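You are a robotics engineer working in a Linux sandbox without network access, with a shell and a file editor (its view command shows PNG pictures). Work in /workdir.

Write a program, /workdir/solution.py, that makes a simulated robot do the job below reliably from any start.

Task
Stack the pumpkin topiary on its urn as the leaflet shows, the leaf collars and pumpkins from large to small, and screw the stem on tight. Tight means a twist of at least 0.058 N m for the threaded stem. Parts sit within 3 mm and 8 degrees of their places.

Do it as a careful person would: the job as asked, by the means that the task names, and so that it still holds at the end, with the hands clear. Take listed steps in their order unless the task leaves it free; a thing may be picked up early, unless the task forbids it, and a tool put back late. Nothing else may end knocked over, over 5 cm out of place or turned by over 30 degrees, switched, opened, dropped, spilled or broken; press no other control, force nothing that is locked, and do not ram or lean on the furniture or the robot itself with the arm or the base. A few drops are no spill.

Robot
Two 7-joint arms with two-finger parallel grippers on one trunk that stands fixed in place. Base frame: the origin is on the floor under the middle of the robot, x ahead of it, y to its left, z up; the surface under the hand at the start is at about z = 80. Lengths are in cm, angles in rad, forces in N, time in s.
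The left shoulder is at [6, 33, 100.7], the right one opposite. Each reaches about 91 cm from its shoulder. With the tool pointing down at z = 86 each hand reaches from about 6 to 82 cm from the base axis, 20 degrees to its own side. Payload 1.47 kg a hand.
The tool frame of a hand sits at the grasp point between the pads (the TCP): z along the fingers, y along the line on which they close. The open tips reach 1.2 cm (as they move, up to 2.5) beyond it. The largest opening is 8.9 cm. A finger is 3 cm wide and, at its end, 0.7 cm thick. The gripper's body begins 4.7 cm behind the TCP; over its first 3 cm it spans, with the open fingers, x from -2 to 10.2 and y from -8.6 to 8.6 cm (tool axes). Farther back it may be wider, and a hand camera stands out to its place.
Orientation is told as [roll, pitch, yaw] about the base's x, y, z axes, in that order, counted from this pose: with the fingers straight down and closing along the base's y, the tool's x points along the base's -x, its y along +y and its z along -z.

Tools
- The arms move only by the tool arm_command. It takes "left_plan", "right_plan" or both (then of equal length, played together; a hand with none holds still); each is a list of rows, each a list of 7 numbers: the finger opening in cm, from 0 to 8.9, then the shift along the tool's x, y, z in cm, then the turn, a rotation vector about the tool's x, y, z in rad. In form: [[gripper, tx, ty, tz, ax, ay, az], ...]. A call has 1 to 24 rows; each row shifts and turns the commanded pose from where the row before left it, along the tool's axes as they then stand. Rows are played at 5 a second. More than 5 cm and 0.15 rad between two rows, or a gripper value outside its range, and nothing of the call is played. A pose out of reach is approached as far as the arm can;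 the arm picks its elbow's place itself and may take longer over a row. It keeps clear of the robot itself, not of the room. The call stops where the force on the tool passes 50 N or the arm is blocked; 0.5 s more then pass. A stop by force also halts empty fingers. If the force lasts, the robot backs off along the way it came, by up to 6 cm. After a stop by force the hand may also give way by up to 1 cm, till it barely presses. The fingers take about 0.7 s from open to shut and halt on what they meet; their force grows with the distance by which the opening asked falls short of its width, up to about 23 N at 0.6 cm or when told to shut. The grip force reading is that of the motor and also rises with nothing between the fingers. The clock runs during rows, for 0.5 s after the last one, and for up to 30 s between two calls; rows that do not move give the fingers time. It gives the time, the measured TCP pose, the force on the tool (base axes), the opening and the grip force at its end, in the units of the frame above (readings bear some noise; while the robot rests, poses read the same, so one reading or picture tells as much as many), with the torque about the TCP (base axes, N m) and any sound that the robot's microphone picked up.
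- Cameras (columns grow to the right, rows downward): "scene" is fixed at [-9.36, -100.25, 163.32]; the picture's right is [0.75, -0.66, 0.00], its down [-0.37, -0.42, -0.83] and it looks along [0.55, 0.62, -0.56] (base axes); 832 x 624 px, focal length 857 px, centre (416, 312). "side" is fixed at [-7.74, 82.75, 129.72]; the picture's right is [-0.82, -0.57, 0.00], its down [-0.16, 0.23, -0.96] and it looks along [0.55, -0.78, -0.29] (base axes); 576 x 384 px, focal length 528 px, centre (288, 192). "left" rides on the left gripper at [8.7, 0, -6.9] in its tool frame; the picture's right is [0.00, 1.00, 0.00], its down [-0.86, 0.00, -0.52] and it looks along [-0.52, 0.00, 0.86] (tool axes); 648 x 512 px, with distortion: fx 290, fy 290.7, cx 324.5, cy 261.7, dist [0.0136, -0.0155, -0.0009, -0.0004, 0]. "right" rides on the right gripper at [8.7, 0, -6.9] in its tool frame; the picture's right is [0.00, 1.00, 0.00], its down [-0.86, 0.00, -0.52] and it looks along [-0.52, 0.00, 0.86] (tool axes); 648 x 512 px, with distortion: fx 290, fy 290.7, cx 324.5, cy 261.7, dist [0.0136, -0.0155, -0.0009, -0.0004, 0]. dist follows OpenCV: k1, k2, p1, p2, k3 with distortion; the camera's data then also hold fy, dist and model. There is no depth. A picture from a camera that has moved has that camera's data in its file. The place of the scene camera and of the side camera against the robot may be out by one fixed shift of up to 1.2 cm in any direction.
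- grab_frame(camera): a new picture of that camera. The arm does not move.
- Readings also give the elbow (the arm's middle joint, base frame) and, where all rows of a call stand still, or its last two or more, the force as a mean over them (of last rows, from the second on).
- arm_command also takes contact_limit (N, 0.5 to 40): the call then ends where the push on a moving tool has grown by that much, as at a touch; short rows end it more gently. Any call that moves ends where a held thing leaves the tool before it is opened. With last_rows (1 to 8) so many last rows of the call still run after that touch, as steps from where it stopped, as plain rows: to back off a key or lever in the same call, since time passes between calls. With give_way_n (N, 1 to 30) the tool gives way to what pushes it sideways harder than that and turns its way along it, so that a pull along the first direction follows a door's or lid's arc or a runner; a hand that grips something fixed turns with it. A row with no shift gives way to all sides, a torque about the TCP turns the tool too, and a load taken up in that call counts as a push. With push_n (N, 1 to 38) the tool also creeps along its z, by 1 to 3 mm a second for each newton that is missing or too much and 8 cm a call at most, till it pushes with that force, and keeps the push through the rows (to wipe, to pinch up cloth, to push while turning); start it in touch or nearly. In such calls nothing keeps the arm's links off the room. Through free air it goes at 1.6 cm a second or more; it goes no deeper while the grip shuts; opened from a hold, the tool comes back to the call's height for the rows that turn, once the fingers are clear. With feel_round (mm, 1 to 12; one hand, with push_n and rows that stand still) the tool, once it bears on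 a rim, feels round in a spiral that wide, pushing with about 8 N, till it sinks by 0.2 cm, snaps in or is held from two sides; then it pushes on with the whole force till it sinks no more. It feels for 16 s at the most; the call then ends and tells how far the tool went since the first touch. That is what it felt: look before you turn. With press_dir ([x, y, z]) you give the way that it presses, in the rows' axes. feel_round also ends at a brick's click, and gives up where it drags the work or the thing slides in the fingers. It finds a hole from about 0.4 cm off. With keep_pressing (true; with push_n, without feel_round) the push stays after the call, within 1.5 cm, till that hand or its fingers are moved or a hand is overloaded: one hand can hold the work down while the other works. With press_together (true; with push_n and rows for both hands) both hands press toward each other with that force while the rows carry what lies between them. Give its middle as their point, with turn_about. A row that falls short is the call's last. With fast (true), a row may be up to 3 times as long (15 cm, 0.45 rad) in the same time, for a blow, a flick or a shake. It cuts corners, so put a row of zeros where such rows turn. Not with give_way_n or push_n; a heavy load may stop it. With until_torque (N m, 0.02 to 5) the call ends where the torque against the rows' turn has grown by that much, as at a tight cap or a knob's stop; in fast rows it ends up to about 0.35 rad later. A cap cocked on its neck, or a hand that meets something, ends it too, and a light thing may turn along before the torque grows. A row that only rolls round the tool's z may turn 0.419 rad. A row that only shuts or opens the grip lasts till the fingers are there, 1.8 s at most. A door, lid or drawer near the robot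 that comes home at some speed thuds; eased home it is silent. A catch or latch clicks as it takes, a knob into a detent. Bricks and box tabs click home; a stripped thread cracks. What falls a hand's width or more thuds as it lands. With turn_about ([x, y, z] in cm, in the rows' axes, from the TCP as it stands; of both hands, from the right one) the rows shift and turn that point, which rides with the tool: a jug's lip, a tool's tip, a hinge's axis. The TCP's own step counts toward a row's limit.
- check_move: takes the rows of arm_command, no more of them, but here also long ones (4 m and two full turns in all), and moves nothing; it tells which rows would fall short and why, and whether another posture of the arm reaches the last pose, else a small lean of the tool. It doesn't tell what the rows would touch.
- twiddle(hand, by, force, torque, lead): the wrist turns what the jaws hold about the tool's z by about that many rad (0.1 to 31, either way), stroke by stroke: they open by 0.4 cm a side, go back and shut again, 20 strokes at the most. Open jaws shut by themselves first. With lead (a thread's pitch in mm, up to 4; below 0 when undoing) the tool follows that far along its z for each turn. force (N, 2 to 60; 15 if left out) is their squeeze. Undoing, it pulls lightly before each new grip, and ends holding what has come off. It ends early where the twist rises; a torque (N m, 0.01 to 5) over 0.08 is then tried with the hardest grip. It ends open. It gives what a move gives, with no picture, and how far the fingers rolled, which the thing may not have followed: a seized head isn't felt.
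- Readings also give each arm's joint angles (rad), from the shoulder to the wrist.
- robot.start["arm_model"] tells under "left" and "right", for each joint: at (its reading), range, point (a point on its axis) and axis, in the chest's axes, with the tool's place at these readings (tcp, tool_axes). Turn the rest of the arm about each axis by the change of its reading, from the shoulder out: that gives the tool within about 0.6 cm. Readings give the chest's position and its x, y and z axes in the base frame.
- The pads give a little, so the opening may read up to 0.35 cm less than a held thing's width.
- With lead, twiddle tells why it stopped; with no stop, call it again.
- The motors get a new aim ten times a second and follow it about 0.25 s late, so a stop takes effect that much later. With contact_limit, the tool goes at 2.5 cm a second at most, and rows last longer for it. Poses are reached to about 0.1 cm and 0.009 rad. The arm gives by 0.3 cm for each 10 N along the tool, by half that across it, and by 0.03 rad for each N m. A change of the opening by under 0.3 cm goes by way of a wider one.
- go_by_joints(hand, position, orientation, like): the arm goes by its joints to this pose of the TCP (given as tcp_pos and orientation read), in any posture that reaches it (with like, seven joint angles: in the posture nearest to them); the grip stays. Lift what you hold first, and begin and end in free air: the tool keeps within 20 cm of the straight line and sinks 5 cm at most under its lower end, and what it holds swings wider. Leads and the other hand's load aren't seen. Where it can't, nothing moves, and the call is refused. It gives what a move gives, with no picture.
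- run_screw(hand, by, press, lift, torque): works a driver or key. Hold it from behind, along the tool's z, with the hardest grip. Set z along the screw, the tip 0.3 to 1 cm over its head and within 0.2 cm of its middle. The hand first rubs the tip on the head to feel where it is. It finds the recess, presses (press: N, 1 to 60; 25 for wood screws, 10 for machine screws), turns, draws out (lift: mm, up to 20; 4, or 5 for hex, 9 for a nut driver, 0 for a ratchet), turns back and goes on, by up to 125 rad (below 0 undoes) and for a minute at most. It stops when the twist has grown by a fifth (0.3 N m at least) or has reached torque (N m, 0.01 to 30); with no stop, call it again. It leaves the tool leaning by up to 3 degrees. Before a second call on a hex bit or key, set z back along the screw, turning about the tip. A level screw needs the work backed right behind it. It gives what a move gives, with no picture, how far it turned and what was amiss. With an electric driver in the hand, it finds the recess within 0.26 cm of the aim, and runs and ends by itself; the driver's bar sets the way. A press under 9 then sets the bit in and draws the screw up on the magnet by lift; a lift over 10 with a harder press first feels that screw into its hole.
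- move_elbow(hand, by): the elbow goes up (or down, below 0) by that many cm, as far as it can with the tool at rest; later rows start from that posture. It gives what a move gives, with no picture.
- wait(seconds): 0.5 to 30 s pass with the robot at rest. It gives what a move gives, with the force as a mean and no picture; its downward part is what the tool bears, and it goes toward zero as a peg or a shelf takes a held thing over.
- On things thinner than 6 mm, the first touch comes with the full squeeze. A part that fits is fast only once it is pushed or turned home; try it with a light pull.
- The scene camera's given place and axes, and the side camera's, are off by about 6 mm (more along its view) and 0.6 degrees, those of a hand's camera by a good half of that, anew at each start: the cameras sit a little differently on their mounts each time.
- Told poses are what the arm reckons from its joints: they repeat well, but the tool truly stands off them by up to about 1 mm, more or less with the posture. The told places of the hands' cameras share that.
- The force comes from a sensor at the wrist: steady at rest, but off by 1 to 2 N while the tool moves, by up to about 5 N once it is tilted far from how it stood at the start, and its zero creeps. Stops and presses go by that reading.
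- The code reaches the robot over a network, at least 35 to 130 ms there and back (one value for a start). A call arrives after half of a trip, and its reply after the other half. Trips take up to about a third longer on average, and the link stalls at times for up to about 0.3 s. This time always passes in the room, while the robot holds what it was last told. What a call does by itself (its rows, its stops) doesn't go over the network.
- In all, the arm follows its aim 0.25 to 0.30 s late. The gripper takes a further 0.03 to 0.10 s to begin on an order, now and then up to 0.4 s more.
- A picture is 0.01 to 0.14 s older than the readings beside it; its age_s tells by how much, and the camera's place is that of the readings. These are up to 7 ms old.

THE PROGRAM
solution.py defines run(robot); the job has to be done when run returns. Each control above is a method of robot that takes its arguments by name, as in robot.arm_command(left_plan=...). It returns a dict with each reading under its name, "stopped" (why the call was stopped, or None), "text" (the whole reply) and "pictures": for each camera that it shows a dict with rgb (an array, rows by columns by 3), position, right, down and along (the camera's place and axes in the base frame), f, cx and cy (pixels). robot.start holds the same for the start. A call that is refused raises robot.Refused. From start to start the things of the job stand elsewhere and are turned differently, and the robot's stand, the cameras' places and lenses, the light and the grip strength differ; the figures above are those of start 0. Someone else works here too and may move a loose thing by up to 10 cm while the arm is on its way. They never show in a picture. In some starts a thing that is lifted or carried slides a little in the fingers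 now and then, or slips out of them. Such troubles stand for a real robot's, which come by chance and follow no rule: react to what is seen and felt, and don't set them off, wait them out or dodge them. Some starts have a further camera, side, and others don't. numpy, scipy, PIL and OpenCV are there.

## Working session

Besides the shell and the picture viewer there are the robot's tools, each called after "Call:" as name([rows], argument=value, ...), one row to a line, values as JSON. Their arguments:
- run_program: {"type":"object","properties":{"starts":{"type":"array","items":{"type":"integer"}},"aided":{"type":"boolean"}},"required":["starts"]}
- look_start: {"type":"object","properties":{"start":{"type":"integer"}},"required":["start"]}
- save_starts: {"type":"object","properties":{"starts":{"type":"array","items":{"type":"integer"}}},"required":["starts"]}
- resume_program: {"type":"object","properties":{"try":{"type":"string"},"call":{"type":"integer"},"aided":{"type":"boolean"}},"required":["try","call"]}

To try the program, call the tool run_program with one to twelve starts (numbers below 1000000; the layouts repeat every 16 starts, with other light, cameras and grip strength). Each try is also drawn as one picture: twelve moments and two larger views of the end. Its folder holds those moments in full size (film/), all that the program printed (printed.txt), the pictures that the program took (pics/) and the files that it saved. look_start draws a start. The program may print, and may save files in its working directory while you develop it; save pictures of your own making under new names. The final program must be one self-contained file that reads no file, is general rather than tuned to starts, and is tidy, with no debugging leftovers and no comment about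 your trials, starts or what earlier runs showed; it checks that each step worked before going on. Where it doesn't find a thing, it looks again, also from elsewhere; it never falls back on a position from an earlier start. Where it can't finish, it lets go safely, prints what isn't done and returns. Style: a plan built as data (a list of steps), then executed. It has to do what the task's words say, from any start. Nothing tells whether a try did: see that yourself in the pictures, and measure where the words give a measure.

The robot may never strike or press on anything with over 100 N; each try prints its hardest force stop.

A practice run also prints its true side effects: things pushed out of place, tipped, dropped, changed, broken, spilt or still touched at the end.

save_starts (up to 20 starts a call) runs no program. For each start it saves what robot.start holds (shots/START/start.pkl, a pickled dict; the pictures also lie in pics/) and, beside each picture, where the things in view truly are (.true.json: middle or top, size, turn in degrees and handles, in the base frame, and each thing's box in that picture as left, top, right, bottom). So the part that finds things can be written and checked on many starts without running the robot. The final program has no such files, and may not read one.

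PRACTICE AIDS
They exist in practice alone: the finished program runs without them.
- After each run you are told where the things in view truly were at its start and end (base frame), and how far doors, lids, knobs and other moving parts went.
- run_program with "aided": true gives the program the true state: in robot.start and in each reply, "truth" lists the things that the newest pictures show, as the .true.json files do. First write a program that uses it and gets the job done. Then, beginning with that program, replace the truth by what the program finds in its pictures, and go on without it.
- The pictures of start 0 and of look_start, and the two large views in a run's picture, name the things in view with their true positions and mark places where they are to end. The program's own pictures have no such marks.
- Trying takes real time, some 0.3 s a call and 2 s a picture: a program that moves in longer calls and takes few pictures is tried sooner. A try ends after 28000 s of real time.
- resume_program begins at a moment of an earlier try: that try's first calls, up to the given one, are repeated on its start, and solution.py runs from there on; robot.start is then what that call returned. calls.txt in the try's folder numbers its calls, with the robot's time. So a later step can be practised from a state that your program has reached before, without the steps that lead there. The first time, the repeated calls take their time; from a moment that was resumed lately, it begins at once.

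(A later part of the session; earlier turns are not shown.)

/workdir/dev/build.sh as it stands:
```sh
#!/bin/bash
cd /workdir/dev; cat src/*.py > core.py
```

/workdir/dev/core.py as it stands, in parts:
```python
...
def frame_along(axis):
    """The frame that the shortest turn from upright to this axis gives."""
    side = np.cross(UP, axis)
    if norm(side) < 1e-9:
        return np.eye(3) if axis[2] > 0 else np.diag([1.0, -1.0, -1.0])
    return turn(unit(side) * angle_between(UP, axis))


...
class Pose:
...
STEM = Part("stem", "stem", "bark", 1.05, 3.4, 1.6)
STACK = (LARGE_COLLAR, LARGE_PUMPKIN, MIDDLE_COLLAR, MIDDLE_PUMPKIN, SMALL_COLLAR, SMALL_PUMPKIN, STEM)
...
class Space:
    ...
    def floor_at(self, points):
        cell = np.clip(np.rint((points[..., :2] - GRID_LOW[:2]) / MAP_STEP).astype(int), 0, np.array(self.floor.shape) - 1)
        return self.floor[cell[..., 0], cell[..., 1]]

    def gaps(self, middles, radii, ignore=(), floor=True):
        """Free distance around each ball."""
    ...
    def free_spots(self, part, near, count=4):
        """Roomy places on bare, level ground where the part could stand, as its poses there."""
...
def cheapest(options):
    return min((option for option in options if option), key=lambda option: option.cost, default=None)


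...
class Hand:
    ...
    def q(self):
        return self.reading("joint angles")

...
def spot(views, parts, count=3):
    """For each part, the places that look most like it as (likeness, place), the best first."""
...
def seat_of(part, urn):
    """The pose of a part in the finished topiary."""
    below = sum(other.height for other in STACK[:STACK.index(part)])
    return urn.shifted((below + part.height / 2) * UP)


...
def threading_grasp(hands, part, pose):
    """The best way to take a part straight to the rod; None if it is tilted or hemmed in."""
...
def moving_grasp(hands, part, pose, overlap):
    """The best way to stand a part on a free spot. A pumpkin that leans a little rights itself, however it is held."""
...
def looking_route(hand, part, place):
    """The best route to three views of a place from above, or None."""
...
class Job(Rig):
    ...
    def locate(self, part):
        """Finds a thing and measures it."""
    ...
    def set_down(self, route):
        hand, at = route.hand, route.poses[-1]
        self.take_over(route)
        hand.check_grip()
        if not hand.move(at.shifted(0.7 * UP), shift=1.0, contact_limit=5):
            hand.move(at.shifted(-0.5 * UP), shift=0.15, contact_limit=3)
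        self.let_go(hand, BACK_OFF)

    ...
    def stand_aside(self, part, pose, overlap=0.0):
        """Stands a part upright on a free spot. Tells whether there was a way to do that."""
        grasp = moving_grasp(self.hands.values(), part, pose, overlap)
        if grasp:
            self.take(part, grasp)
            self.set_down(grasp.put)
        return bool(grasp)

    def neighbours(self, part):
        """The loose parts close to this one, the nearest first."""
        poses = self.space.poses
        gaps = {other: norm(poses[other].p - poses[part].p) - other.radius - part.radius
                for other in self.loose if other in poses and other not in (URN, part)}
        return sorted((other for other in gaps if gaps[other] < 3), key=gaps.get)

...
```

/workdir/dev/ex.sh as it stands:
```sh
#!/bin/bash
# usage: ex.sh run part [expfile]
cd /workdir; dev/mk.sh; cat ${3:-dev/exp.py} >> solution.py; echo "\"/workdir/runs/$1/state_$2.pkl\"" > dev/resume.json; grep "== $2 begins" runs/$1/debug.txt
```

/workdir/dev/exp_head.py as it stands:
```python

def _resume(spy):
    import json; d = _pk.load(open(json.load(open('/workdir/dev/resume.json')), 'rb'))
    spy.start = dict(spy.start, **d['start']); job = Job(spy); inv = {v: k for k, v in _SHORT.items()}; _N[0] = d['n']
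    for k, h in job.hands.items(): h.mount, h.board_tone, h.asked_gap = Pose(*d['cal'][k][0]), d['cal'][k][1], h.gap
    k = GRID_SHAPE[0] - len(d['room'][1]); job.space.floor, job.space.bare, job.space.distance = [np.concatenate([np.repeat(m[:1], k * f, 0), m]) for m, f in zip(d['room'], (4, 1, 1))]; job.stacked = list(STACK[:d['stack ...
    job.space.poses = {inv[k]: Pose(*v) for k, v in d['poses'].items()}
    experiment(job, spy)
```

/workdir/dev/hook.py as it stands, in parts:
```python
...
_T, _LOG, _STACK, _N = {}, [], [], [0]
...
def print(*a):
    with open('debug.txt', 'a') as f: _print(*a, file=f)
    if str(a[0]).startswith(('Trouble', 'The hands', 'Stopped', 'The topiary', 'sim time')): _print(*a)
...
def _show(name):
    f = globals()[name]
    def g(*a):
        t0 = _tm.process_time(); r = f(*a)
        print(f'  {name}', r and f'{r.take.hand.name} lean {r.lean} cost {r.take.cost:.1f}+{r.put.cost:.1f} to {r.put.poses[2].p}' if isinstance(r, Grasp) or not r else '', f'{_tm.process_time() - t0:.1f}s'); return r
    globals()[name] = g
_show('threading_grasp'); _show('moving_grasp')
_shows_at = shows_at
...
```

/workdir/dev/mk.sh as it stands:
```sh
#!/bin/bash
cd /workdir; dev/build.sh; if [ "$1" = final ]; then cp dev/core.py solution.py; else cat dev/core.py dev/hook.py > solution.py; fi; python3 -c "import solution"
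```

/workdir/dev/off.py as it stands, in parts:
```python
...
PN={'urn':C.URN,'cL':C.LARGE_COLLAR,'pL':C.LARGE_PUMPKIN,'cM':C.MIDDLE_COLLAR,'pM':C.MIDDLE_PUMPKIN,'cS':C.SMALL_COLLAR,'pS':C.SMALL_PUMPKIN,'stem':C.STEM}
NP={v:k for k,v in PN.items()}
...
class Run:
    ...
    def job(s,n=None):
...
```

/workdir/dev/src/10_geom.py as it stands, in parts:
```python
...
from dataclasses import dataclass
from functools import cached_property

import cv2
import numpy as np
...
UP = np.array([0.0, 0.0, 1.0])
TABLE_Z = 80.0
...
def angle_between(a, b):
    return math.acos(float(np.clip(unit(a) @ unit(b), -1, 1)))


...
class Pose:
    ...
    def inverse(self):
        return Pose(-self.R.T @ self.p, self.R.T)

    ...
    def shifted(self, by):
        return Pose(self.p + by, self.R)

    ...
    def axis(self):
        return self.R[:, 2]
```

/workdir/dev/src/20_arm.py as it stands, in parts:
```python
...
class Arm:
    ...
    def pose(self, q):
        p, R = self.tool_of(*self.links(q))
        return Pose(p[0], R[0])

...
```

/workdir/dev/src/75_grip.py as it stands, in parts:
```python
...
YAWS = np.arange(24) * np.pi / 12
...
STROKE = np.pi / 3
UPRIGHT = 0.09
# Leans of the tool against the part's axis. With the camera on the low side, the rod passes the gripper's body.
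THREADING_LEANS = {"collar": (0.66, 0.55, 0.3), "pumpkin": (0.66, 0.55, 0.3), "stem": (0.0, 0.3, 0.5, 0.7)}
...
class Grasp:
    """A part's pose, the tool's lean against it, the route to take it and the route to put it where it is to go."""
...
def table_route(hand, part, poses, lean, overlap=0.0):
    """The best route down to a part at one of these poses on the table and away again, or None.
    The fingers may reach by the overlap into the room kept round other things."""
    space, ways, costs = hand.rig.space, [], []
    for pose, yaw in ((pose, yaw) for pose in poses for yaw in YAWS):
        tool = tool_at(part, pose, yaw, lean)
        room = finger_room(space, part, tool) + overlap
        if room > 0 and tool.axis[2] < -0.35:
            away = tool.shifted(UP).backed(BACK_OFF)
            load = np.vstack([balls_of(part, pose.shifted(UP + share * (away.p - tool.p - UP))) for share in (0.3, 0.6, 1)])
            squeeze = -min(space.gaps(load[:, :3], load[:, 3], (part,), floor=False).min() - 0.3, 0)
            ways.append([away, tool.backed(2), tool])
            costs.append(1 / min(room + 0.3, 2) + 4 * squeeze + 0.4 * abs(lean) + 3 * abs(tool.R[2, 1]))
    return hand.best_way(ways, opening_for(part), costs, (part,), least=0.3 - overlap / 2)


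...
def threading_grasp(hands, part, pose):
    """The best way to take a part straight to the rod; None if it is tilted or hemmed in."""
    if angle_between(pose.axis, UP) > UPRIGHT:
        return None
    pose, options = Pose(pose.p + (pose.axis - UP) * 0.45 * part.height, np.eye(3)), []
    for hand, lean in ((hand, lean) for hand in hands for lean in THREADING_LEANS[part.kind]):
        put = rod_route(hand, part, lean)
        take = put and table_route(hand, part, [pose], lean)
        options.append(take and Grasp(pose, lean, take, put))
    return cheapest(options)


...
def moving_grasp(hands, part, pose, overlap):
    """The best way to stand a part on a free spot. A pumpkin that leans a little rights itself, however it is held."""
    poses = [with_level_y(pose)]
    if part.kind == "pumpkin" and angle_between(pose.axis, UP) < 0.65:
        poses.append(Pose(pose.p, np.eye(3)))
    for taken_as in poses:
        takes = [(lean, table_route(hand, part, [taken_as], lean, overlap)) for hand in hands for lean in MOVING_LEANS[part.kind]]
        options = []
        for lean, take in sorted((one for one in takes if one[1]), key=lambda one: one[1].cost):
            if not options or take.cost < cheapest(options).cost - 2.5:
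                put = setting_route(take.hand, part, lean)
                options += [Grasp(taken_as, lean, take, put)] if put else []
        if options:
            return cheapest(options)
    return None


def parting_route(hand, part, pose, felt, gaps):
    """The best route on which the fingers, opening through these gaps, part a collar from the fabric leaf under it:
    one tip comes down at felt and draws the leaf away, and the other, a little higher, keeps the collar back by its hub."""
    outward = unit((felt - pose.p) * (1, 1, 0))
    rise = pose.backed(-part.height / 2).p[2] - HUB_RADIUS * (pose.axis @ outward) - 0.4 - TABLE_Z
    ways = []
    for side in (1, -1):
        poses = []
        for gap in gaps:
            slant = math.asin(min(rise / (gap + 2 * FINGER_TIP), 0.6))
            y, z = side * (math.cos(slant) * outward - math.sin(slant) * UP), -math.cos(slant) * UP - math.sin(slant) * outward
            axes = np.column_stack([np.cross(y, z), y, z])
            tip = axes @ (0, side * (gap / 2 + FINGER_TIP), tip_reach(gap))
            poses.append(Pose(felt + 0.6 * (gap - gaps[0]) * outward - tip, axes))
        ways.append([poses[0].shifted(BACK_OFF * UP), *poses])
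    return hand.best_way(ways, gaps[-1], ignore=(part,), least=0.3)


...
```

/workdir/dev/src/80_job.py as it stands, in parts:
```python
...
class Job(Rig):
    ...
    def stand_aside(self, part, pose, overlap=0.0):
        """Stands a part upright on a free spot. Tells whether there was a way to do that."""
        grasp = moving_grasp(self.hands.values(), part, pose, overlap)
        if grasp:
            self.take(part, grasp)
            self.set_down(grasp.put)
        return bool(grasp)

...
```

View /workdir/dev/v.jpg

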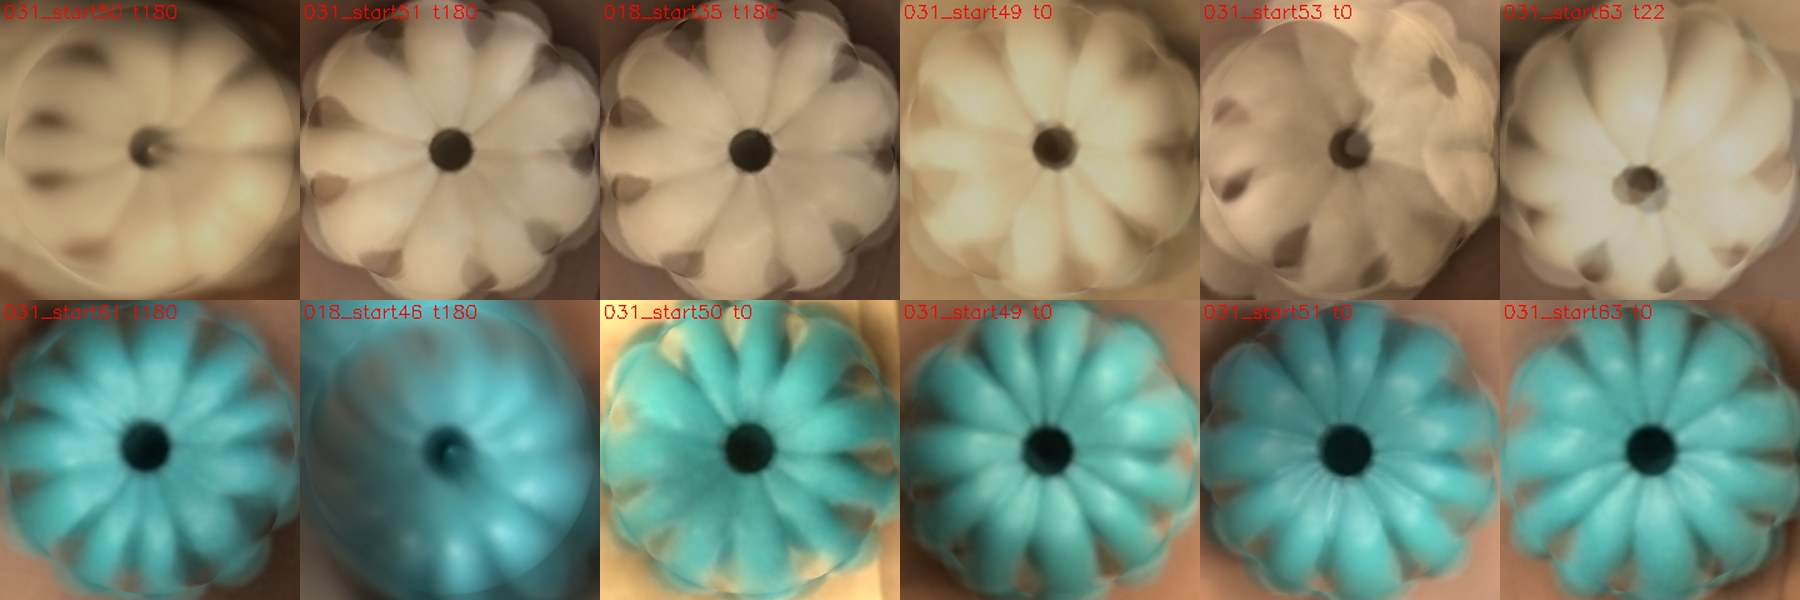

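```bash
cd /workdir && cat > dev/t_cover.py <<'E'
import sys,time; sys.path.insert(0,'/workdir/dev')
from off import *
rng=np.random.default_rng(int(sys.argv[1])); N=int(sys.argv[2]); out=[]
for run in sys.argv[3:]:
    r=Run(run); j=r.job(); base=dict(j.space.poses); base[C.URN]=C.Pose(np.array([*base[C.URN].p[:2],86.]),np.eye(3))
    for n in PN:
        if n!='urn': base[PN[n]]=C.Pose(np.array([*base[PN[n]].p[:2],j.space.floor_at(base[PN[n]].p)+PN[n].height/2]),np.eye(3))
    for it in range(N):
        n=rng.choice(list(PN)[1:]); P=PN[n]; j.space.poses=dict(base); del j.space.poses[P]
        for o in C.STACK[:C.STACK.index(P)]: j.space.poses[o]=C.seat_of(o,base[C.URN])
        while 1:
            p=base[P].p+rng.uniform(-12,12,3)
            kind=rng.choice(['up','tilt','lie'],p=[.5,.35,.15] if P.kind=='pumpkin' else [.5,.5,0] if P.kind=='collar' else [.5,0,.5])
            tilt={'up':0,'tilt':rng.uniform(.12,.3) if P.kind=='collar' else rng.uniform(.2,.6),'lie':1.62 if n=='stem' else 1.1}[kind]
            p[2]=j.space.floor_at(p)+({'up':P.height/2,'tilt':P.height/2+.45,'lie':.9 if n=='stem' else P.radius*.95}[kind])
            if 40<p[0]<84 and -62<p[1]<30 and j.space.gaps(p[None],P.radius,floor=False)[0]>0.2: break
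        a=rng.uniform(0,6.3); pose=C.Pose(p,C.frame_along(np.array([np.sin(tilt)*np.cos(a),np.sin(tilt)*np.sin(a),np.cos(tilt)]))); j.space.poses[P]=pose
        look=C.cheapest(C.looking_route(h,P,p) for h in j.hands.values())
        how='thread' if C.threading_grasp(j.hands.values(),P,pose) else 'move' if C.moving_grasp(j.hands.values(),P,pose,0) else 'overlap' if C.moving_grasp(j.hands.values(),P,pose,1.4) else 'NONE'
        out.append((how,bool(look)))
        if how in('NONE','overlap') or not look: print(run,n,kind,p,'dir %.0f'%np.degrees(a),how,'look',bool(look),'urn',base[C.URN].p[:2],'gap %.1f'%j.space.gaps(p[None],P.radius,(P,),floor=False)[0],'nb',[NP[o] for o in j.neighbours(P) if o not in C.STACK[:C.STACK.index(P)]],flush=True)
import collections; print(collections.Counter(out))
E
(OMP_NUM_THREADS=1 python3 dev/t_cover.py 1 25 029_start48 031_start49 031_start50 031_start51 017_start4 031_start53 029_start54 018_start39 > /tmp/c1.txt 2>&1 &) ; OMP_NUM_THREADS=1 timeout 570 python3 dev/t_cover.py 2 25 029_start56 029_start57 018_start42 029_start59 029_start60 031_start61 018_start46 031_start63 > /tmp/c2.txt 2>&1; sleep 5; cat /tmp/c1.txt /tmp/c2.txt
```

```text
029_start48 stem lie [57.57  2.59 81.8 ] dir 331 NONE look True urn [ 65.25 -15.5 ] gap 13.9 nb []
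029_start48 stem lie [53.09 -8.92 80.9 ] dir 348 NONE look True urn [ 65.25 -15.5 ] gap 8.4 nb []
031_start50 pS lie [52.84 10.53 81.95] dir 96 overlap look True urn [ 54.75 -14.75] gap 7.5 nb []
017_start4 stem lie [ 59.11 -25.32  80.9 ] dir 167 NONE look True urn [ 56.75 -16.  ] gap 4.5 nb []
031_start53 pL lie [46.12 19.64 82.8 ] dir 354 NONE look True urn [ 48.5 -12.5] gap 0.4 nb []
029_start54 pM lie [67.18 14.89 82.38] dir 141 NONE look True urn [ 65.5 -14. ] gap 3.4 nb []
018_start39 stem lie [75.99 -0.08 80.9 ] dir 155 NONE look False urn [66.5 -2.5] gap 4.6 nb []
Counter({('thread', True): 102, ('move', True): 91, ('NONE', True): 5, ('overlap', True): 1, ('NONE', False): 1})
029_start56 pS lie [67.07 -0.99 81.95] dir 5 NONE look True urn [ 63.75 -10.75] gap 3.7 nb []
029_start56 stem lie [ 62.87 -37.23  81.8 ] dir 349 NONE look True urn [ 63.75 -10.75] gap 17.6 nb []
029_start57 stem lie [ 65.86 -20.85  80.9 ] dir 332 NONE look True urn [ 60.   -21.75] gap 0.8 nb []
029_start57 stem lie [ 58.96 -12.73  80.9 ] dir 282 NONE look True urn [ 60.   -21.75] gap 3.9 nb []
029_start57 stem lie [ 69.15 -21.24  80.9 ] dir 4 NONE look True urn [ 60.   -21.75] gap 3.3 nb []
018_start42 stem lie [ 46.22 -50.09  80.9 ] dir 27 NONE look True urn [ 58.   -16.75] gap 25.7 nb []
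018_start42 pS up [55.61 -3.42 81.6 ] dir 284 overlap look True urn [ 58.   -16.75] gap 6.9 nb []
018_start42 pL lie [58.84 17.92 82.8 ] dir 53 NONE look True urn [ 58.   -16.75] gap 1.6 nb []
029_start59 stem lie [ 72.75 -38.78  81.8 ] dir 289 NONE look True urn [ 62.75 -13.  ] gap 3.7 nb []
029_start59 stem lie [ 61.44 -46.55  81.8 ] dir 344 NONE look True urn [ 62.75 -13.  ] gap 16.3 nb []
029_start60 stem lie [ 54.38 -13.33  80.9 ] dir 29 NONE look True urn [67.25  1.75] gap 14.2 nb []
031_start61 pM lie [64.88 28.7  82.38] dir 67 NONE look True urn [46.75 -4.75] gap 1.3 nb []
031_start61 pM lie [76.95 21.24 82.38] dir 345 NONE look True urn [46.75 -4.75] gap 6.0 nb []
018_start46 pS tilt [69.41 -3.81 82.05] dir 285 overlap look True urn [62.5  -7.75] gap 1.5 nb []
018_start46 stem lie [ 57.19 -18.27  81.8 ] dir 7 overlap look True urn [62.5  -7.75] gap 6.1 nb []
031_start63 pS lie [ 52.83 -10.19  81.95] dir 42 NONE look True urn [59.25  0.  ] gap 5.4 nb []
031_start63 stem lie [52.96 -2.56 80.9 ] dir 57 NONE look True urn [59.25  0.  ] gap 1.6 nb []
Counter({('thread', True): 96, ('move', True): 87, ('NONE', True): 14, ('overlap', True): 3})
```

```bash
cd /workdir && grep -n "turning_grasp\|def table_route\|def setting_route\|def ease_off\|def get_ready" dev/src/*.py; pgrep -af t_cover
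```

```text
dev/src/75_grip.py:55:def table_route(hand, part, poses, lean, overlap=0.0):
dev/src/75_grip.py:108:def setting_route(hand, part, lean):
dev/src/80_job.py:154:    def ease_off(self, part, pose, felt):
dev/src/80_job.py:172:    def get_ready(self, part):
```

```bash
cd /workdir && python3 - <<'E'
p='dev/src/75_grip.py'; s=open(p).read()
s=s.replace("def table_route(hand, part, poses, lean, overlap=0.0):","def table_route(hand, part, poses, lean, overlap=0.0, yaws=YAWS):")
s=s.replace("    for pose, yaw in ((pose, yaw) for pose in poses for yaw in YAWS):","    for pose, yaw in product(poses, yaws):")
s=s.replace("    for hand, lean in ((hand, lean) for hand in hands for lean in THREADING_LEANS[part.kind]):","    for hand, lean in product(hands, THREADING_LEANS[part.kind]):")
s=s.replace('''def setting_route(hand, part, lean):
    """The best route that stands a part upright on a free spot from which it can be threaded, or None."""
    space = hand.rig.space
    return table_route(hand, part, space.free_spots(part, np.array([48, 18 * hand.side - 8, TABLE_Z]), 3), lean)
''','''def handy_spots(hand, part):
    return hand.rig.space.free_spots(part, np.array([48, 18 * hand.side - 8, TABLE_Z]), 3)


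def setting_route(hand, part, lean):
    """The best route that stands a part upright on a free spot from which it can be threaded, or None."""
    return table_route(hand, part, handy_spots(hand, part), lean)
''')
s=s.replace("angle_between(pose.axis, UP) < 0.65:","angle_between(pose.axis, UP) < LYING:")
s=s.replace("UPRIGHT = 0.09\n","UPRIGHT, LYING = 0.09, 0.65\n")
s=s.replace('''def parting_route(''','''def turning_grasp(hands, part, pose, overlap):
    """The best way to lay a lying part down on a free spot with its top toward the robot, so that it can be stood up."""
    if angle_between(pose.axis, UP) < LYING:
        return None
    taken_as, top, options = Pose(pose.p, np.eye(3)), math.atan2(pose.axis[1], pose.axis[0]), []
    for hand, about, lean in product(hands, (0, np.pi), (0.0, 0.35, -0.35)):
        take = table_route(hand, part, [taken_as], lean, overlap, [top + about])
        if take:
            spots = [spot.shifted((part.radius - part.height / 2) * UP) for spot in handy_spots(hand, part)]
            put = table_route(hand, part, spots, lean, yaws=np.pi + about + np.linspace(-0.8, 0.8, 5))
            options.append(put and Grasp(taken_as, lean, take, put))
    return cheapest(options)


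def parting_route(''')
open(p,'w').write(s)
p='dev/src/10_geom.py'; s=open(p).read()
s=s.replace("from functools import cached_property\n","from functools import cached_property\nfrom itertools import product\n")
open(p,'w').write(s)
p='dev/src/80_job.py'; s=open(p).read()
s=s.replace('''        """Stands a part upright on a free spot. Tells whether there was a way to do that."""
        grasp = moving_grasp(self.hands.values(), part, pose, overlap)
''','''        """Stands a part upright on a free spot, or at least lays it there. Tells whether there was a way to do that."""
        grasp = moving_grasp(self.hands.values(), part, pose, overlap) or turning_grasp(self.hands.values(), part, pose, overlap)
''')
open(p,'w').write(s)
p='dev/t_cover.py'; s=open(p).read()
s=s.replace("else 'overlap' if C.moving_grasp(j.hands.values(),P,pose,1.4) else 'NONE'","else 'turn' if C.turning_grasp(j.hands.values(),P,pose,0) else 'overlap' if C.moving_grasp(j.hands.values(),P,pose,1.4) or C.turning_grasp(j.hands.values(),P,pose,1.4) else 'NONE'")
s=s.replace("        out.append((how,bool(look)))","""        if how=='turn':
            g=C.turning_grasp(j.hands.values(),P,pose,0); q=g.put.poses[2]@g.take.poses[2].inverse()@pose; j.space.poses[P]=q
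            if not C.moving_grasp(j.hands.values(),P,q,0): how='NONE'; print('after turn',q.p,q.axis)
            j.space.poses[P]=pose
        out.append((how,bool(look)))""")
open(p,'w').write(s)
p='dev/hook.py'; s=open(p).read()
s=s.replace("_show('moving_grasp')","_show('moving_grasp'); _show('turning_grasp')")
open(p,'w').write(s)
E
dev/build.sh; (OMP_NUM_THREADS=1 python3 dev/t_cover.py 1 25 029_start48 031_start49 031_start50 031_start51 017_start4 031_start53 029_start54 018_start39 > /tmp/c1.txt 2>&1 &) ; OMP_NUM_THREADS=1 timeout 560 python3 dev/t_cover.py 2 25 029_start56 029_start57 018_start42 029_start59 029_start60 031_start61 018_start46 031_start63 > /tmp/c2.txt 2>&1; sleep 15; cat /tmp/c1.txt /tmp/c2.txt
```

```text
031_start50 pS lie [52.84 10.53 81.95] dir 96 overlap look True urn [ 54.75 -14.75] gap 7.5 nb []
031_start53 pL lie [46.12 19.64 82.8 ] dir 354 overlap look True urn [ 48.5 -12.5] gap 0.4 nb []
029_start54 pM lie [67.18 14.89 82.38] dir 141 NONE look True urn [ 65.5 -14. ] gap 3.4 nb []
018_start39 stem lie [75.99 -0.08 80.9 ] dir 155 NONE look False urn [66.5 -2.5] gap 4.6 nb []
Counter({('thread', True): 102, ('move', True): 91, ('turn', True): 3, ('overlap', True): 2, ('NONE', True): 1, ('NONE', False): 1})
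029_start56 pS lie [67.07 -0.99 81.95] dir 5 overlap look True urn [ 63.75 -10.75] gap 3.7 nb []
029_start57 stem lie [ 65.86 -20.85  80.9 ] dir 332 NONE look True urn [ 60.   -21.75] gap 0.8 nb []
029_start57 stem lie [ 69.15 -21.24  80.9 ] dir 4 NONE look True urn [ 60.   -21.75] gap 3.3 nb []
018_start42 stem lie [ 46.22 -50.09  80.9 ] dir 27 NONE look True urn [ 58.   -16.75] gap 25.7 nb []
018_start42 pS up [55.61 -3.42 81.6 ] dir 284 overlap look True urn [ 58.   -16.75] gap 6.9 nb []
029_start60 stem lie [ 54.38 -13.33  80.9 ] dir 29 NONE look True urn [67.25  1.75] gap 14.2 nb []
018_start46 pS tilt [69.41 -3.81 82.05] dir 285 overlap look True urn [62.5  -7.75] gap 1.5 nb []
Counter({('thread', True): 96, ('move', True): 87, ('turn', True): 10, ('NONE', True): 4, ('overlap', True): 3})
```

```bash
cd /workdir && cat dev/exp_head.py > dev/exp_turn.py && cat >> dev/exp_turn.py <<'E'
def experiment(job, spy):
    part = STEM; want = None; rng = np.random.default_rng(3)
    for k in range(7):
        pose = job.locate(part)
        print('sim time', k, 'measured', pose.p, pose.axis, 'want', want, 'true', _T['stem']['centre'], _T['stem']['tilt'])
        g = turning_grasp(job.hands.values(), part, pose, 0)
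        if g is None: print('sim time no grasp'); break
        if k < 5:
            spots = [s.shifted(-0.65 * UP) for s in job.space.free_spots(part, np.array([rng.uniform(40, 70), rng.uniform(-40, 10), 80]), 1)]
            g.put = table_route(g.take.hand, part, spots, g.lean, yaws=rng.uniform(0, 6.3) + np.array([0, .3, -.3])) or g.put
        want = (g.put.poses[2] @ g.take.poses[2].inverse() @ pose).axis
        job.take(part, g); job.set_down(g.put)
    pose = job.locate(part); print('sim time', job.stand_aside(part, pose), job.locate(part).axis, _T['stem']['tilt'])
E
dev/ex.sh 018_start42 stem dev/exp_turn.py; grep "begins" runs/018_start42/debug.txt
```

```text
== stem begins after call 328
== cL begins after call 56
== pL begins after call 95
== cM begins after call 135
== pM begins after call 202
== cS begins after call 246
== pS begins after call 287
== stem begins after call 328
```

Call:
resume_program(try="runs/018_start42", call=328, aided=true)

```text
start 42: the program ran to its end; ended at 935 s after 217 calls; force stops 0; side effects: none; picture: runs/042_start42/film.png
truly, at the start (base frame, cm): topiary urn middle [58.2, -16.8, 91.5], turned 64.0 degrees; leaf collar middle [65.3, -51.4, 81.7], turned 101.0 degrees; large topiary pumpkin middle [54.4, 14.1, 83.1], turned -152.0 degrees; leaf collar middle [44.8, -31.9, 81.4], turned -7.0 degrees; middle-sized topiary pumpkin middle [60.3, -2.4, 82.8], turned -107.0 degrees; leaf collar middle [44.8, -22.3, 80.8], turned 164.0 degrees; small topiary pumpkin middle [45.4, -4.3, 81.6], turned -132.0 degrees; threaded stem middle [47.6, -55.8, 80.9], turned 167.0 degrees; mini pumpkin middle [51.7, 28.0, 83.6], turned 118.0 degrees; mini pumpkin middle [58.0, 29.5, 83.6], turned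 -5.0 degrees; topiary pumpkin board middle [60.7, 6.5, 80.4], turned -91.0 degrees; tall foam gourd middle [57.0, 36.7, 87.5], turned -76.0 degrees; wooden crate middle [55.0, 36.0, 85.5], turned 0.0 degrees
truly, at the end (base frame, cm): topiary urn middle [58.2, -16.8, 91.5], turned 64.0 degrees; leaf collar middle [58.3, -16.8, 86.8], turned 131.0 degrees; large topiary pumpkin middle [58.1, -16.7, 89.8], turned 148.0 degrees; leaf collar middle [58.2, -16.9, 92.8], turned 176.0 degrees; middle-sized topiary pumpkin middle [58.2, -16.8, 95.5], turned -91.0 degrees; leaf collar middle [58.2, -16.8, 98.2], turned 180.0 degrees; small topiary pumpkin middle [58.2, -16.9, 100.6], turned -148.0 degrees; threaded stem middle [51.9, -43.0, 82.6], turned -122.0 degrees; topiary collar board middle [57.7, -40.8, 80.4], turned -88.0 degrees; fabric maple leaf middle [65.2, -60.2, 80.0], its own corners [[66.9, -64.2, 80.0], [67.3, -56.4, 80.0], [62.9, -55.8, 80.0], [62.4, -64.3, 80.0]], 100% lying open; topiary leaflet middle [82.9, -21.2, 93.3], turned -91.0 degrees; fabric maple leaf middle [51.5, -61.3, 80.0], its own corners [[55.6, -59.9, 80.0], [47.8, -58.9, 80.0], [46.9, -63.3, 80.0], [55.4, -64.4, 80.0]], 100% lying open; fabric maple leaf middle [76.7, -63.5, 80.0], its own corners [[78.8, -67.4, 80.0], [78.5, -59.5, 80.0], [74.0, -59.4, 80.0], [74.3, -67.9, 80.0]], 100% lying open; fabric maple leaf middle [58.2, -70.1, 80.0], its own corners [[58.4, -74.5, 80.0], [61.6, -67.2, 80.0], [57.6, -65.1, 80.0], [54.2, -73.0, 80.0]], 100% lying open; middle bench drawer middle [40.7, -19.0, 66.9], slid to 0.0 (shut 0.0, open 36.0); large pine cone middle [87.5, -58.4, 83.1], turned 0.0 degrees
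truly, parts that move: lantern door turns from 0 (shut) to 120 (open) degrees: 0 at the start, 0 to 0 on the way, 0 at the end; middle bench drawer slides from 0 (shut) to 360 (open) mm: 0 at the start, 0 to 0 on the way, 0 at the end; right bench drawer slides from 0 (shut) to 360 (open) mm: 0 at the start, 0 to 0 on the way, 0 at the end
sim time 0 measured [ 47.64 -55.78  80.95] [-0.23 -0.97 -0.02] want None true [47.6, -55.8, 80.9] 94
sim time 1 measured [ 40.04 -27.9   80.9 ] [ 0.65 -0.76 -0.08] want [ 0.59 -0.8  -0.02] true [40.1, -27.9, 80.9] 94
sim time 2 measured [ 56.92 -34.97  81.78] [-1.    0.06 -0.  ] want [-0.99  0.11 -0.08] true [56.9, -35.1, 81.8] 95
sim time 3 measured [ 39.7  -31.86  80.9 ] [-0.38 -0.92 -0.09] want [-0.38 -0.93 -0.  ] true [39.7, -31.9, 80.9] 95
sim time 4 measured [ 42.   -19.03  80.89] [-0.97  0.21 -0.09] want [-0.98  0.18 -0.09] true [42.0, -19.1, 80.9] 95
sim time 5 measured [45.   -4.94 80.9 ] [-0.33 -0.94 -0.11] want [-0.35 -0.93 -0.09] true [45.0, -5.0, 80.9] 95
sim time 6 measured [ 50.95 -33.94  81.87] [-0.91  0.38 -0.13] want [-0.92  0.39 -0.11] true [51.0, -33.9, 81.8] 95
sim time True [-0.01 -0.01  1.  ] 0
sim time 934.7 calls 545 pics 43 cpu 26
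```

```bash
cd /workdir && dev/mk.sh
```

```text
(no output)
```

Call:
run_program(starts=[200,201,202,203,204,205,206,207])

```text
start 200: the program ran to its end; ended at 1042 s after 561 calls; force stops 0; side effects: none; picture: runs/043_start200/film.png
truly, at the start (base frame, cm): topiary urn middle [63.9, -10.7, 91.5], turned -96.0 degrees; leaf collar middle [76.9, -36.4, 81.2], turned -123.0 degrees; large topiary pumpkin middle [51.0, -6.9, 82.2], turned 40.0 degrees; leaf collar middle [50.9, 4.0, 80.8], turned -6.0 degrees; middle-sized topiary pumpkin middle [72.7, 5.4, 82.8], turned -58.0 degrees; leaf collar middle [59.5, -30.9, 81.7], turned 106.0 degrees; small topiary pumpkin middle [65.5, 9.8, 82.5], turned -138.0 degrees; threaded stem middle [61.9, -44.4, 81.7], turned 179.0 degrees; topiary pumpkin board middle [65.2, 15.2, 80.4], turned -96.0 degrees
truly, at the end (base frame, cm): topiary urn middle [63.8, -10.8, 91.5], turned -97.0 degrees; leaf collar middle [63.8, -10.9, 86.8], turned 2.0 degrees; large topiary pumpkin middle [63.8, -10.8, 89.8], turned 120.0 degrees; leaf collar middle [63.8, -10.8, 92.8], turned 7.0 degrees; middle-sized topiary pumpkin middle [63.9, -10.8, 95.5], turned -56.0 degrees; leaf collar middle [63.8, -10.8, 98.2], turned 150.0 degrees; small topiary pumpkin middle [63.9, -10.8, 100.6], turned -138.0 degrees; threaded stem middle [63.8, -10.8, 103.9], turned -150.0 degrees
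truly, parts that move: lantern door turns from 0 (shut) to 120 (open) degrees: 0 at the start, 0 to 0 on the way, 0 at the end; middle bench drawer slides from 0 (shut) to 360 (open) mm: 0 at the start, 0 to 0 on the way, 0 at the end
Trouble with the large pumpkin: the right arm was stopped: stopped (right hand): the held thing left the tool; the commanded pose is now the measured one
Trouble with the middle pumpkin: the middle pumpkin is no longer there
The topiary is stacked and its stem is tight.
sim time 1042.4 calls 561 pics 82 cpu 52

start 201: the program ran to its end; ended at 1086 s after 613 calls; force stops 0; side effects: none; picture: runs/043_start201/film.png
truly, at the start (base frame, cm): topiary urn middle [60.3, -21.8, 91.5], turned -88.0 degrees; leaf collar middle [56.1, -58.2, 81.2], turned 132.0 degrees; large topiary pumpkin middle [49.0, 10.1, 82.7], turned -6.0 degrees; leaf collar middle [47.5, -14.0, 80.8], turned 84.0 degrees; middle-sized topiary pumpkin middle [60.5, 3.0, 82.8], turned -101.0 degrees; leaf collar middle [44.8, -33.2, 81.4], turned 60.0 degrees; small topiary pumpkin middle [45.8, -22.9, 81.6], turned -115.0 degrees; threaded stem middle [69.0, -18.3, 81.7], turned -60.0 degrees; mini pumpkin middle [51.7, 23.0, 83.6], turned 118.0 degrees
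truly, at the end (base frame, cm): topiary urn middle [60.3, -21.8, 91.5], turned -88.0 degrees; leaf collar middle [60.3, -21.8, 86.8], turned 163.0 degrees; large topiary pumpkin middle [60.4, -21.7, 89.8], turned -107.0 degrees; leaf collar middle [60.3, -21.8, 92.8], turned 38.0 degrees; middle-sized topiary pumpkin middle [60.3, -21.8, 95.5], turned -102.0 degrees; leaf collar middle [60.3, -21.8, 98.2], turned -27.0 degrees; small topiary pumpkin middle [60.3, -21.8, 100.6], turned -118.0 degrees; threaded stem middle [60.3, -21.8, 103.9], turned -1.0 degrees; tall foam gourd middle [57.0, 31.7, 87.5], turned -76.0 degrees; wooden crate middle [55.0, 31.0, 85.5], turned 0.0 degrees; topiary collar board middle [55.4, -43.8, 80.4], turned -102.0 degrees; mini pumpkin middle [51.7, 23.0, 83.6], turned 118.0 degrees
truly, parts that move: lantern door turns from 0 (shut) to 120 (open) degrees: 0 at the start, 0 to 0 on the way, 0 at the end; middle bench drawer slides from 0 (shut) to 360 (open) mm: 0 at the start, 0 to 0 on the way, 0 at the end; right bench drawer slides from 0 (shut) to 360 (open) mm: 0 at the start, 0 to 0 on the way, 0 at the end; left bench drawer slides from 0 (shut) to 360 (open) mm: 0 at the start, 0 to 0 on the way, 0 at the end
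The topiary is stacked and its stem is tight.
sim time 1085.7 calls 613 pics 93 cpu 59

start 202: the program ran to its end; ended at 947 s after 538 calls; force stops 0; side effects: none; picture: runs/043_start202/film.png
truly, at the start (base frame, cm): topiary urn middle [58.2, -16.8, 91.5], turned 64.0 degrees; leaf collar middle [65.3, -51.4, 81.7], turned 101.0 degrees; large topiary pumpkin middle [54.4, 14.1, 83.1], turned -152.0 degrees; leaf collar middle [44.8, -31.9, 81.4], turned -7.0 degrees; middle-sized topiary pumpkin middle [60.3, -2.4, 82.8], turned -107.0 degrees; leaf collar middle [44.8, -22.3, 80.8], turned 164.0 degrees; small topiary pumpkin middle [45.4, -4.3, 81.6], turned -132.0 degrees; threaded stem middle [47.6, -55.8, 80.9], turned 167.0 degrees; mini pumpkin middle [51.7, 28.0, 83.6], turned 118.0 degrees; topiary pumpkin board middle [60.7, 6.5, 80.4], turned -91.0 degrees; mini pumpkin middle [58.0, 29.5, 83.6], turned -5.0 degrees; wooden crate middle [55.0, 36.0, 85.5], turned 0.0 degrees; tall foam gourd middle [57.0, 36.7, 87.5], turned -76.0 degrees
truly, at the end (base frame, cm): topiary urn middle [58.1, -16.7, 91.5], turned 62.0 degrees; leaf collar middle [58.1, -16.6, 86.8], turned 129.0 degrees; large topiary pumpkin middle [58.1, -16.6, 89.8], turned 146.0 degrees; leaf collar middle [58.2, -16.7, 92.8], turned 141.0 degrees; middle-sized topiary pumpkin middle [58.1, -16.6, 95.5], turned -125.0 degrees; leaf collar middle [58.1, -16.6, 98.2], turned 159.0 degrees; small topiary pumpkin middle [58.1, -16.6, 100.6], turned -167.0 degrees; threaded stem middle [58.1, -16.7, 103.9], turned 15.0 degrees; tall foam gourd middle [57.0, 36.7, 87.5], turned -76.0 degrees; wooden crate middle [55.0, 36.0, 85.5], turned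 0.0 degrees; mini pumpkin middle [51.7, 28.0, 83.6], turned 118.0 degrees; topiary collar board middle [57.7, -40.8, 80.4], turned -88.0 degrees; fabric maple leaf middle [51.5, -61.3, 80.0], its own corners [[55.6, -59.9, 80.0], [47.8, -58.9, 80.0], [46.9, -63.3, 80.0], [55.4, -64.4, 80.0]], 100% lying open; mini pumpkin middle [58.0, 29.5, 83.6], turned -5.0 degrees
truly, parts that move: lantern door turns from 0 (shut) to 120 (open) degrees: 0 at the start, 0 to 0 on the way, 0 at the end; middle bench drawer slides from 0 (shut) to 360 (open) mm: 0 at the start, 0 to 0 on the way, 0 at the end; right bench drawer slides from 0 (shut) to 360 (open) mm: 0 at the start, 0 to 0 on the way, 0 at the end
The topiary is stacked and its stem is tight.
sim time 947.1 calls 538 pics 75 cpu 52

start 203: the program ran to its end; ended at 969 s after 550 calls; force stops 0; side effects: none; picture: runs/043_start203/film.png
truly, at the start (base frame, cm): topiary urn middle [63.0, -13.1, 91.5], turned -137.0 degrees; leaf collar middle [66.2, -54.1, 81.2], turned 53.0 degrees; large topiary pumpkin middle [49.2, 14.2, 82.4], turned 53.0 degrees; leaf collar middle [71.2, -34.4, 81.7], turned 84.0 degrees; middle-sized topiary pumpkin middle [51.3, -6.9, 81.9], turned -85.0 degrees; leaf collar middle [50.0, -20.1, 80.8], turned 57.0 degrees; small topiary pumpkin middle [62.0, -23.9, 81.6], turned 91.0 degrees; threaded stem middle [61.9, -44.7, 82.6], turned -70.0 degrees; mini pumpkin middle [56.7, 28.0, 83.6], turned 118.0 degrees; topiary pumpkin board middle [61.9, 8.4, 80.4], turned -88.0 degrees; topiary collar board middle [62.9, -39.9, 80.4], turned -91.0 degrees; mini pumpkin middle [63.0, 29.5, 83.6], turned -5.0 degrees; wooden crate middle [60.0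, 36.0, 85.5], turned 0.0 degrees; tall foam gourd middle [62.0, 36.7, 87.5], turned -76.0 degrees
truly, at the end (base frame, cm): topiary urn middle [63.0, -13.2, 91.5], turned -139.0 degrees; leaf collar middle [63.0, -13.1, 86.8], turned 60.0 degrees; large topiary pumpkin middle [63.0, -13.2, 89.8], turned 146.0 degrees; leaf collar middle [63.0, -13.3, 92.8], turned 100.0 degrees; middle-sized topiary pumpkin middle [63.0, -13.2, 95.5], turned -58.0 degrees; leaf collar middle [63.0, -13.2, 98.2], turned 59.0 degrees; small topiary pumpkin middle [63.0, -13.2, 100.6], turned 101.0 degrees; threaded stem middle [63.0, -13.2, 103.9], turned -31.0 degrees; tall foam gourd middle [62.0, 36.7, 87.5], turned -76.0 degrees; wooden crate middle [60.0, 36.0, 85.5], turned 0.0 degrees; mini pumpkin middle [56.7, 28.0, 83.6], turned 118.0 degrees
truly, parts that move: lantern door turns from 0 (shut) to 120 (open) degrees: 0 at the start, 0 to 0 on the way, 0 at the end; middle bench drawer slides from 0 (shut) to 360 (open) mm: 0 at the start, 0 to 0 on the way, 0 at the end; left bench drawer slides from 0 (shut) to 360 (open) mm: 0 at the start, 0 to 0 on the way, 0 at the end
The topiary is stacked and its stem is tight.
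sim time 969.2 calls 550 pics 84 cpu 52

start 204: the program ran to its end; ended at 1000 s after 576 calls; force stops 0; side effects: none; picture: runs/043_start204/film.png
truly, at the start (base frame, cm): topiary urn middle [67.5, 1.9, 91.5], turned 79.0 degrees; leaf collar middle [71.2, -40.2, 81.3], turned -81.0 degrees; large topiary pumpkin middle [54.3, 27.8, 83.1], turned -178.0 degrees; leaf collar middle [49.1, -20.6, 81.1], turned -9.0 degrees; middle-sized topiary pumpkin middle [49.8, -2.1, 81.9], turned -38.0 degrees; leaf collar middle [51.6, -39.9, 81.4], turned -55.0 degrees; small topiary pumpkin middle [60.2, 14.3, 82.5], turned -157.0 degrees; threaded stem middle [58.1, -7.1, 81.7], turned 145.0 degrees; topiary pumpkin board middle [61.1, 22.6, 80.4], turned -96.0 degrees
truly, at the end (base frame, cm): topiary urn middle [67.5, 2.0, 91.5], turned 77.0 degrees; leaf collar middle [67.6, 2.0, 86.8], turned 10.0 degrees; large topiary pumpkin middle [67.6, 2.0, 89.8], turned 151.0 degrees; leaf collar middle [67.6, 2.0, 92.8], turned -80.0 degrees; middle-sized topiary pumpkin middle [67.6, 2.0, 95.5], turned -67.0 degrees; leaf collar middle [67.5, 2.0, 98.2], turned -31.0 degrees; small topiary pumpkin middle [67.6, 2.0, 100.6], turned -162.0 degrees; threaded stem middle [67.5, 2.0, 103.9], turned 137.0 degrees; wooden crate middle [60.0, 51.0, 85.5], turned 0.0 degrees; tall foam gourd middle [62.0, 51.7, 87.5], turned -76.0 degrees
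truly, parts that move: middle bench drawer slides from 0 (shut) to 360 (open) mm: 0 at the start, 0 to 0 on the way, 0 at the end; left bench drawer slides from 0 (shut) to 360 (open) mm: 0 at the start, 0 to 0 on the way, 0 at the end
The topiary is stacked and its stem is tight.
sim time 999.8 calls 576 pics 83 cpu 49

start 205: the program ran to its end; ended at 1015 s after 575 calls; force stops 0; side effects: none; picture: runs/043_start205/film.png
truly, at the start (base frame, cm): topiary urn middle [46.8, -4.8, 91.5], turned 83.0 degrees; leaf collar middle [51.9, -45.0, 81.2], turned -28.0 degrees; large topiary pumpkin middle [44.0, 23.8, 82.6], turned 97.0 degrees; leaf collar middle [66.2, -9.3, 80.8], turned -13.0 degrees; middle-sized topiary pumpkin middle [76.3, 18.7, 81.9], turned 54.0 degrees; leaf collar middle [45.6, -24.5, 81.4], turned 44.0 degrees; small topiary pumpkin middle [55.0, 2.1, 81.6], turned 170.0 degrees; threaded stem middle [63.5, 1.4, 81.7], turned -115.0 degrees; topiary pumpkin board middle [56.0, 17.6, 80.4], turned -87.0 degrees; mini pumpkin middle [51.7, 38.0, 83.6], turned 118.0 degrees
truly, at the end (base frame, cm): topiary urn middle [46.8, -4.8, 91.5], turned 82.0 degrees; leaf collar middle [46.8, -4.8, 86.8], turned -29.0 degrees; large topiary pumpkin middle [46.8, -4.8, 89.8], turned 26.0 degrees; leaf collar middle [46.8, -4.8, 92.8], turned 20.0 degrees; middle-sized topiary pumpkin middle [46.8, -4.8, 95.5], turned -7.0 degrees; leaf collar middle [46.8, -4.8, 98.2], turned 65.0 degrees; small topiary pumpkin middle [46.8, -4.8, 100.6], turned -178.0 degrees; threaded stem middle [46.8, -4.8, 103.9], turned -147.0 degrees; mini pumpkin middle [51.7, 38.0, 83.6], turned 118.0 degrees; tall foam gourd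 middle [57.0, 46.7, 87.5], turned -76.0 degrees; wooden crate middle [55.0, 46.0, 85.5], turned 0.0 degrees; mini pumpkin middle [58.0, 39.5, 83.6], turned -5.0 degrees; fabric maple leaf middle [51.0, -54.2, 80.0], its own corners [[55.2, -52.8, 80.0], [47.4, -51.7, 80.0], [46.4, -56.1, 80.0], [54.9, -57.3, 80.0]], 100% lying open
truly, parts that move: lantern door turns from 0 (shut) to 120 (open) degrees: 0 at the start, 0 to 0 on the way, 0 at the end; middle bench drawer slides from 0 (shut) to 360 (open) mm: 0 at the start, 0 to 0 on the way, 0 at the end; right bench drawer slides from 0 (shut) to 360 (open) mm: 0 at the start, 0 to 0 on the way, 0 at the end; left bench drawer slides from 0 (shut) to 360 (open) mm: 0 at the start, 0 to 0 on the way, 0 at the end
The topiary is stacked and its stem is tight.
sim time 1015.3 calls 575 pics 83 cpu 66

start 206: the program ran to its end; ended at 1068 s after 589 calls; force stops 0; side effects: none; picture: runs/043_start206/film.png
truly, at the start (base frame, cm): topiary urn middle [62.7, -7.8, 91.5], turned -159.0 degrees; leaf collar middle [71.7, -40.4, 81.5], turned -12.0 degrees; large topiary pumpkin middle [49.7, 1.8, 83.1], turned -132.0 degrees; leaf collar middle [49.8, -26.9, 81.7], turned -52.0 degrees; middle-sized topiary pumpkin middle [64.1, 19.2, 82.8], turned -168.0 degrees; leaf collar middle [49.6, -42.6, 81.4], turned -11.0 degrees; small topiary pumpkin middle [64.7, -1.7, 81.6], turned 93.0 degrees; threaded stem middle [47.5, -8.9, 81.7], turned -76.0 degrees; topiary collar board middle [59.3, -29.3, 80.4], turned -89.0 degrees; topiary pumpkin board middle [55.5, 12.0, 80.4], turned -79.0 degrees; mini pumpkin middle [51.7, 38.0, 83.6], turned 118.0 degrees; middle bench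 drawer middle [40.7, -9.0, 66.9], slid to 0.0 (shut 0.0, open 36.0); fabric maple leaf middle [51.5, -51.3, 80.0], its own corners [[55.6, -49.9, 80.0], [47.8, -48.9, 80.0], [46.9, -53.3, 80.0], [55.4, -54.4, 80.0]], 100% lying open; mini pumpkin middle [58.0, 39.5, 83.6], turned -5.0 degrees
truly, at the end (base frame, cm): topiary urn middle [62.6, -7.7, 91.5], turned -159.0 degrees; leaf collar middle [62.7, -7.6, 86.8], turned 5.0 degrees; large topiary pumpkin middle [62.6, -7.6, 89.8], turned -147.0 degrees; leaf collar middle [62.6, -7.6, 92.8], turned -53.0 degrees; middle-sized topiary pumpkin middle [62.6, -7.6, 95.5], turned 134.0 degrees; leaf collar middle [62.6, -7.7, 98.2], turned -43.0 degrees; small topiary pumpkin middle [62.6, -7.7, 100.6], turned -16.0 degrees; threaded stem middle [62.6, -7.7, 103.9], turned -49.0 degrees; tall foam gourd middle [57.0, 46.7, 87.5], turned -76.0 degrees; wooden crate middle [55.0, 46.0, 85.5], turned 0.0 degrees; mini pumpkin middle [58.0, 39.5, 83.6], turned -5.0 degrees; fabric maple leaf middle [51.5, -51.3, 80.0], its own corners [[55.6, -49.9, 80.0], [47.8, -48.9, 80.0], [46.9, -53.3, 80.0], [55.4, -54.4, 80.0]], 100% lying open
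truly, parts that move: middle bench drawer slides from 0 (shut) to 360 (open) mm: 0 at the start, 0 to 0 on the way, 0 at the end; lantern door turns from 0 (shut) to 120 (open) degrees: 0 at the start, 0 to 0 on the way, 0 at the end
Trouble with the large leaf collar: the right arm was stopped: stopped in row 8 (right hand): the held thing left the tool; the commanded pose is now the measured one
The topiary is stacked and its stem is tight.
sim time 1068.3 calls 589 pics 83 cpu 54

start 207: the program ran to its end; ended at 1083 s after 593 calls; force stops 0; side effects: none; picture: runs/043_start207/film.png
truly, at the start (base frame, cm): topiary urn middle [59.4, -0.1, 91.5], turned -80.0 degrees; leaf collar middle [60.0, -35.0, 81.7], turned 95.0 degrees; large topiary pumpkin middle [56.0, 22.9, 83.1], turned 15.0 degrees; leaf collar middle [51.0, -13.8, 81.6], turned -174.0 degrees; middle-sized topiary pumpkin middle [59.4, 9.8, 82.3], turned -173.0 degrees; leaf collar middle [47.2, -38.7, 81.5], turned 14.0 degrees; small topiary pumpkin middle [64.6, -9.7, 81.6], turned -8.0 degrees; threaded stem middle [47.3, -1.4, 81.7], turned -84.0 degrees; topiary pumpkin board middle [55.7, 20.4, 80.4], turned -74.0 degrees; mini pumpkin middle [51.7, 43.0, 83.6], turned 118.0 degrees; mini pumpkin middle [58.0, 44.5, 83.6], turned -5.0 degrees; wooden crate middle [55.0, 51.0, 85.5], turned 0.0 degrees; tall foam gourd middle [57.0, 51.7, 87.5], turned -76.0 degrees; topiary collar board middle [57.2, -27.0, 80.4], turned -96.0 degrees
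truly, at the end (base frame, cm): topiary urn middle [59.5, -0.1, 91.5], turned -89.0 degrees; leaf collar middle [59.6, -0.1, 86.8], turned 127.0 degrees; large topiary pumpkin middle [59.6, -0.1, 89.8], turned -37.0 degrees; leaf collar middle [59.6, -0.1, 92.8], turned 168.0 degrees; middle-sized topiary pumpkin middle [59.6, -0.2, 95.5], turned 21.0 degrees; leaf collar middle [59.6, -0.2, 98.2], turned 17.0 degrees; small topiary pumpkin middle [59.6, -0.2, 100.6], turned -21.0 degrees; threaded stem middle [59.5, -0.1, 103.9], turned -86.0 degrees; tall foam gourd middle [57.0, 51.7, 87.5], turned -76.0 degrees; wooden crate middle [55.0, 51.0, 85.5], turned 0.0 degrees; fabric maple leaf middle [51.5, -46.3, 80.0], its own corners [[55.6, -44.9, 80.0], [47.8, -43.9, 80.0], [46.9, -48.3, 80.0], [55.4, -49.4, 80.0]], 100% lying open
truly, parts that move: lantern door turns from 0 (shut) to 120 (open) degrees: 0 at the start, 0 to 0 on the way, 0 at the end; middle bench drawer slides from 0 (shut) to 360 (open) mm: 0 at the start, 0 to 0 on the way, 0 at the end; right bench drawer slides from 0 (shut) to 360 (open) mm: 0 at the start, 0 to 0 on the way, 0 at the end; left bench drawer slides from 0 (shut) to 360 (open) mm: 0 at the start, 0 to 0 on the way, 0 at the end
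Trouble with the large pumpkin: the large pumpkin is not in the fingers
The topiary is stacked and its stem is tight.
sim time 1082.7 calls 593 pics 83 cpu 58
```

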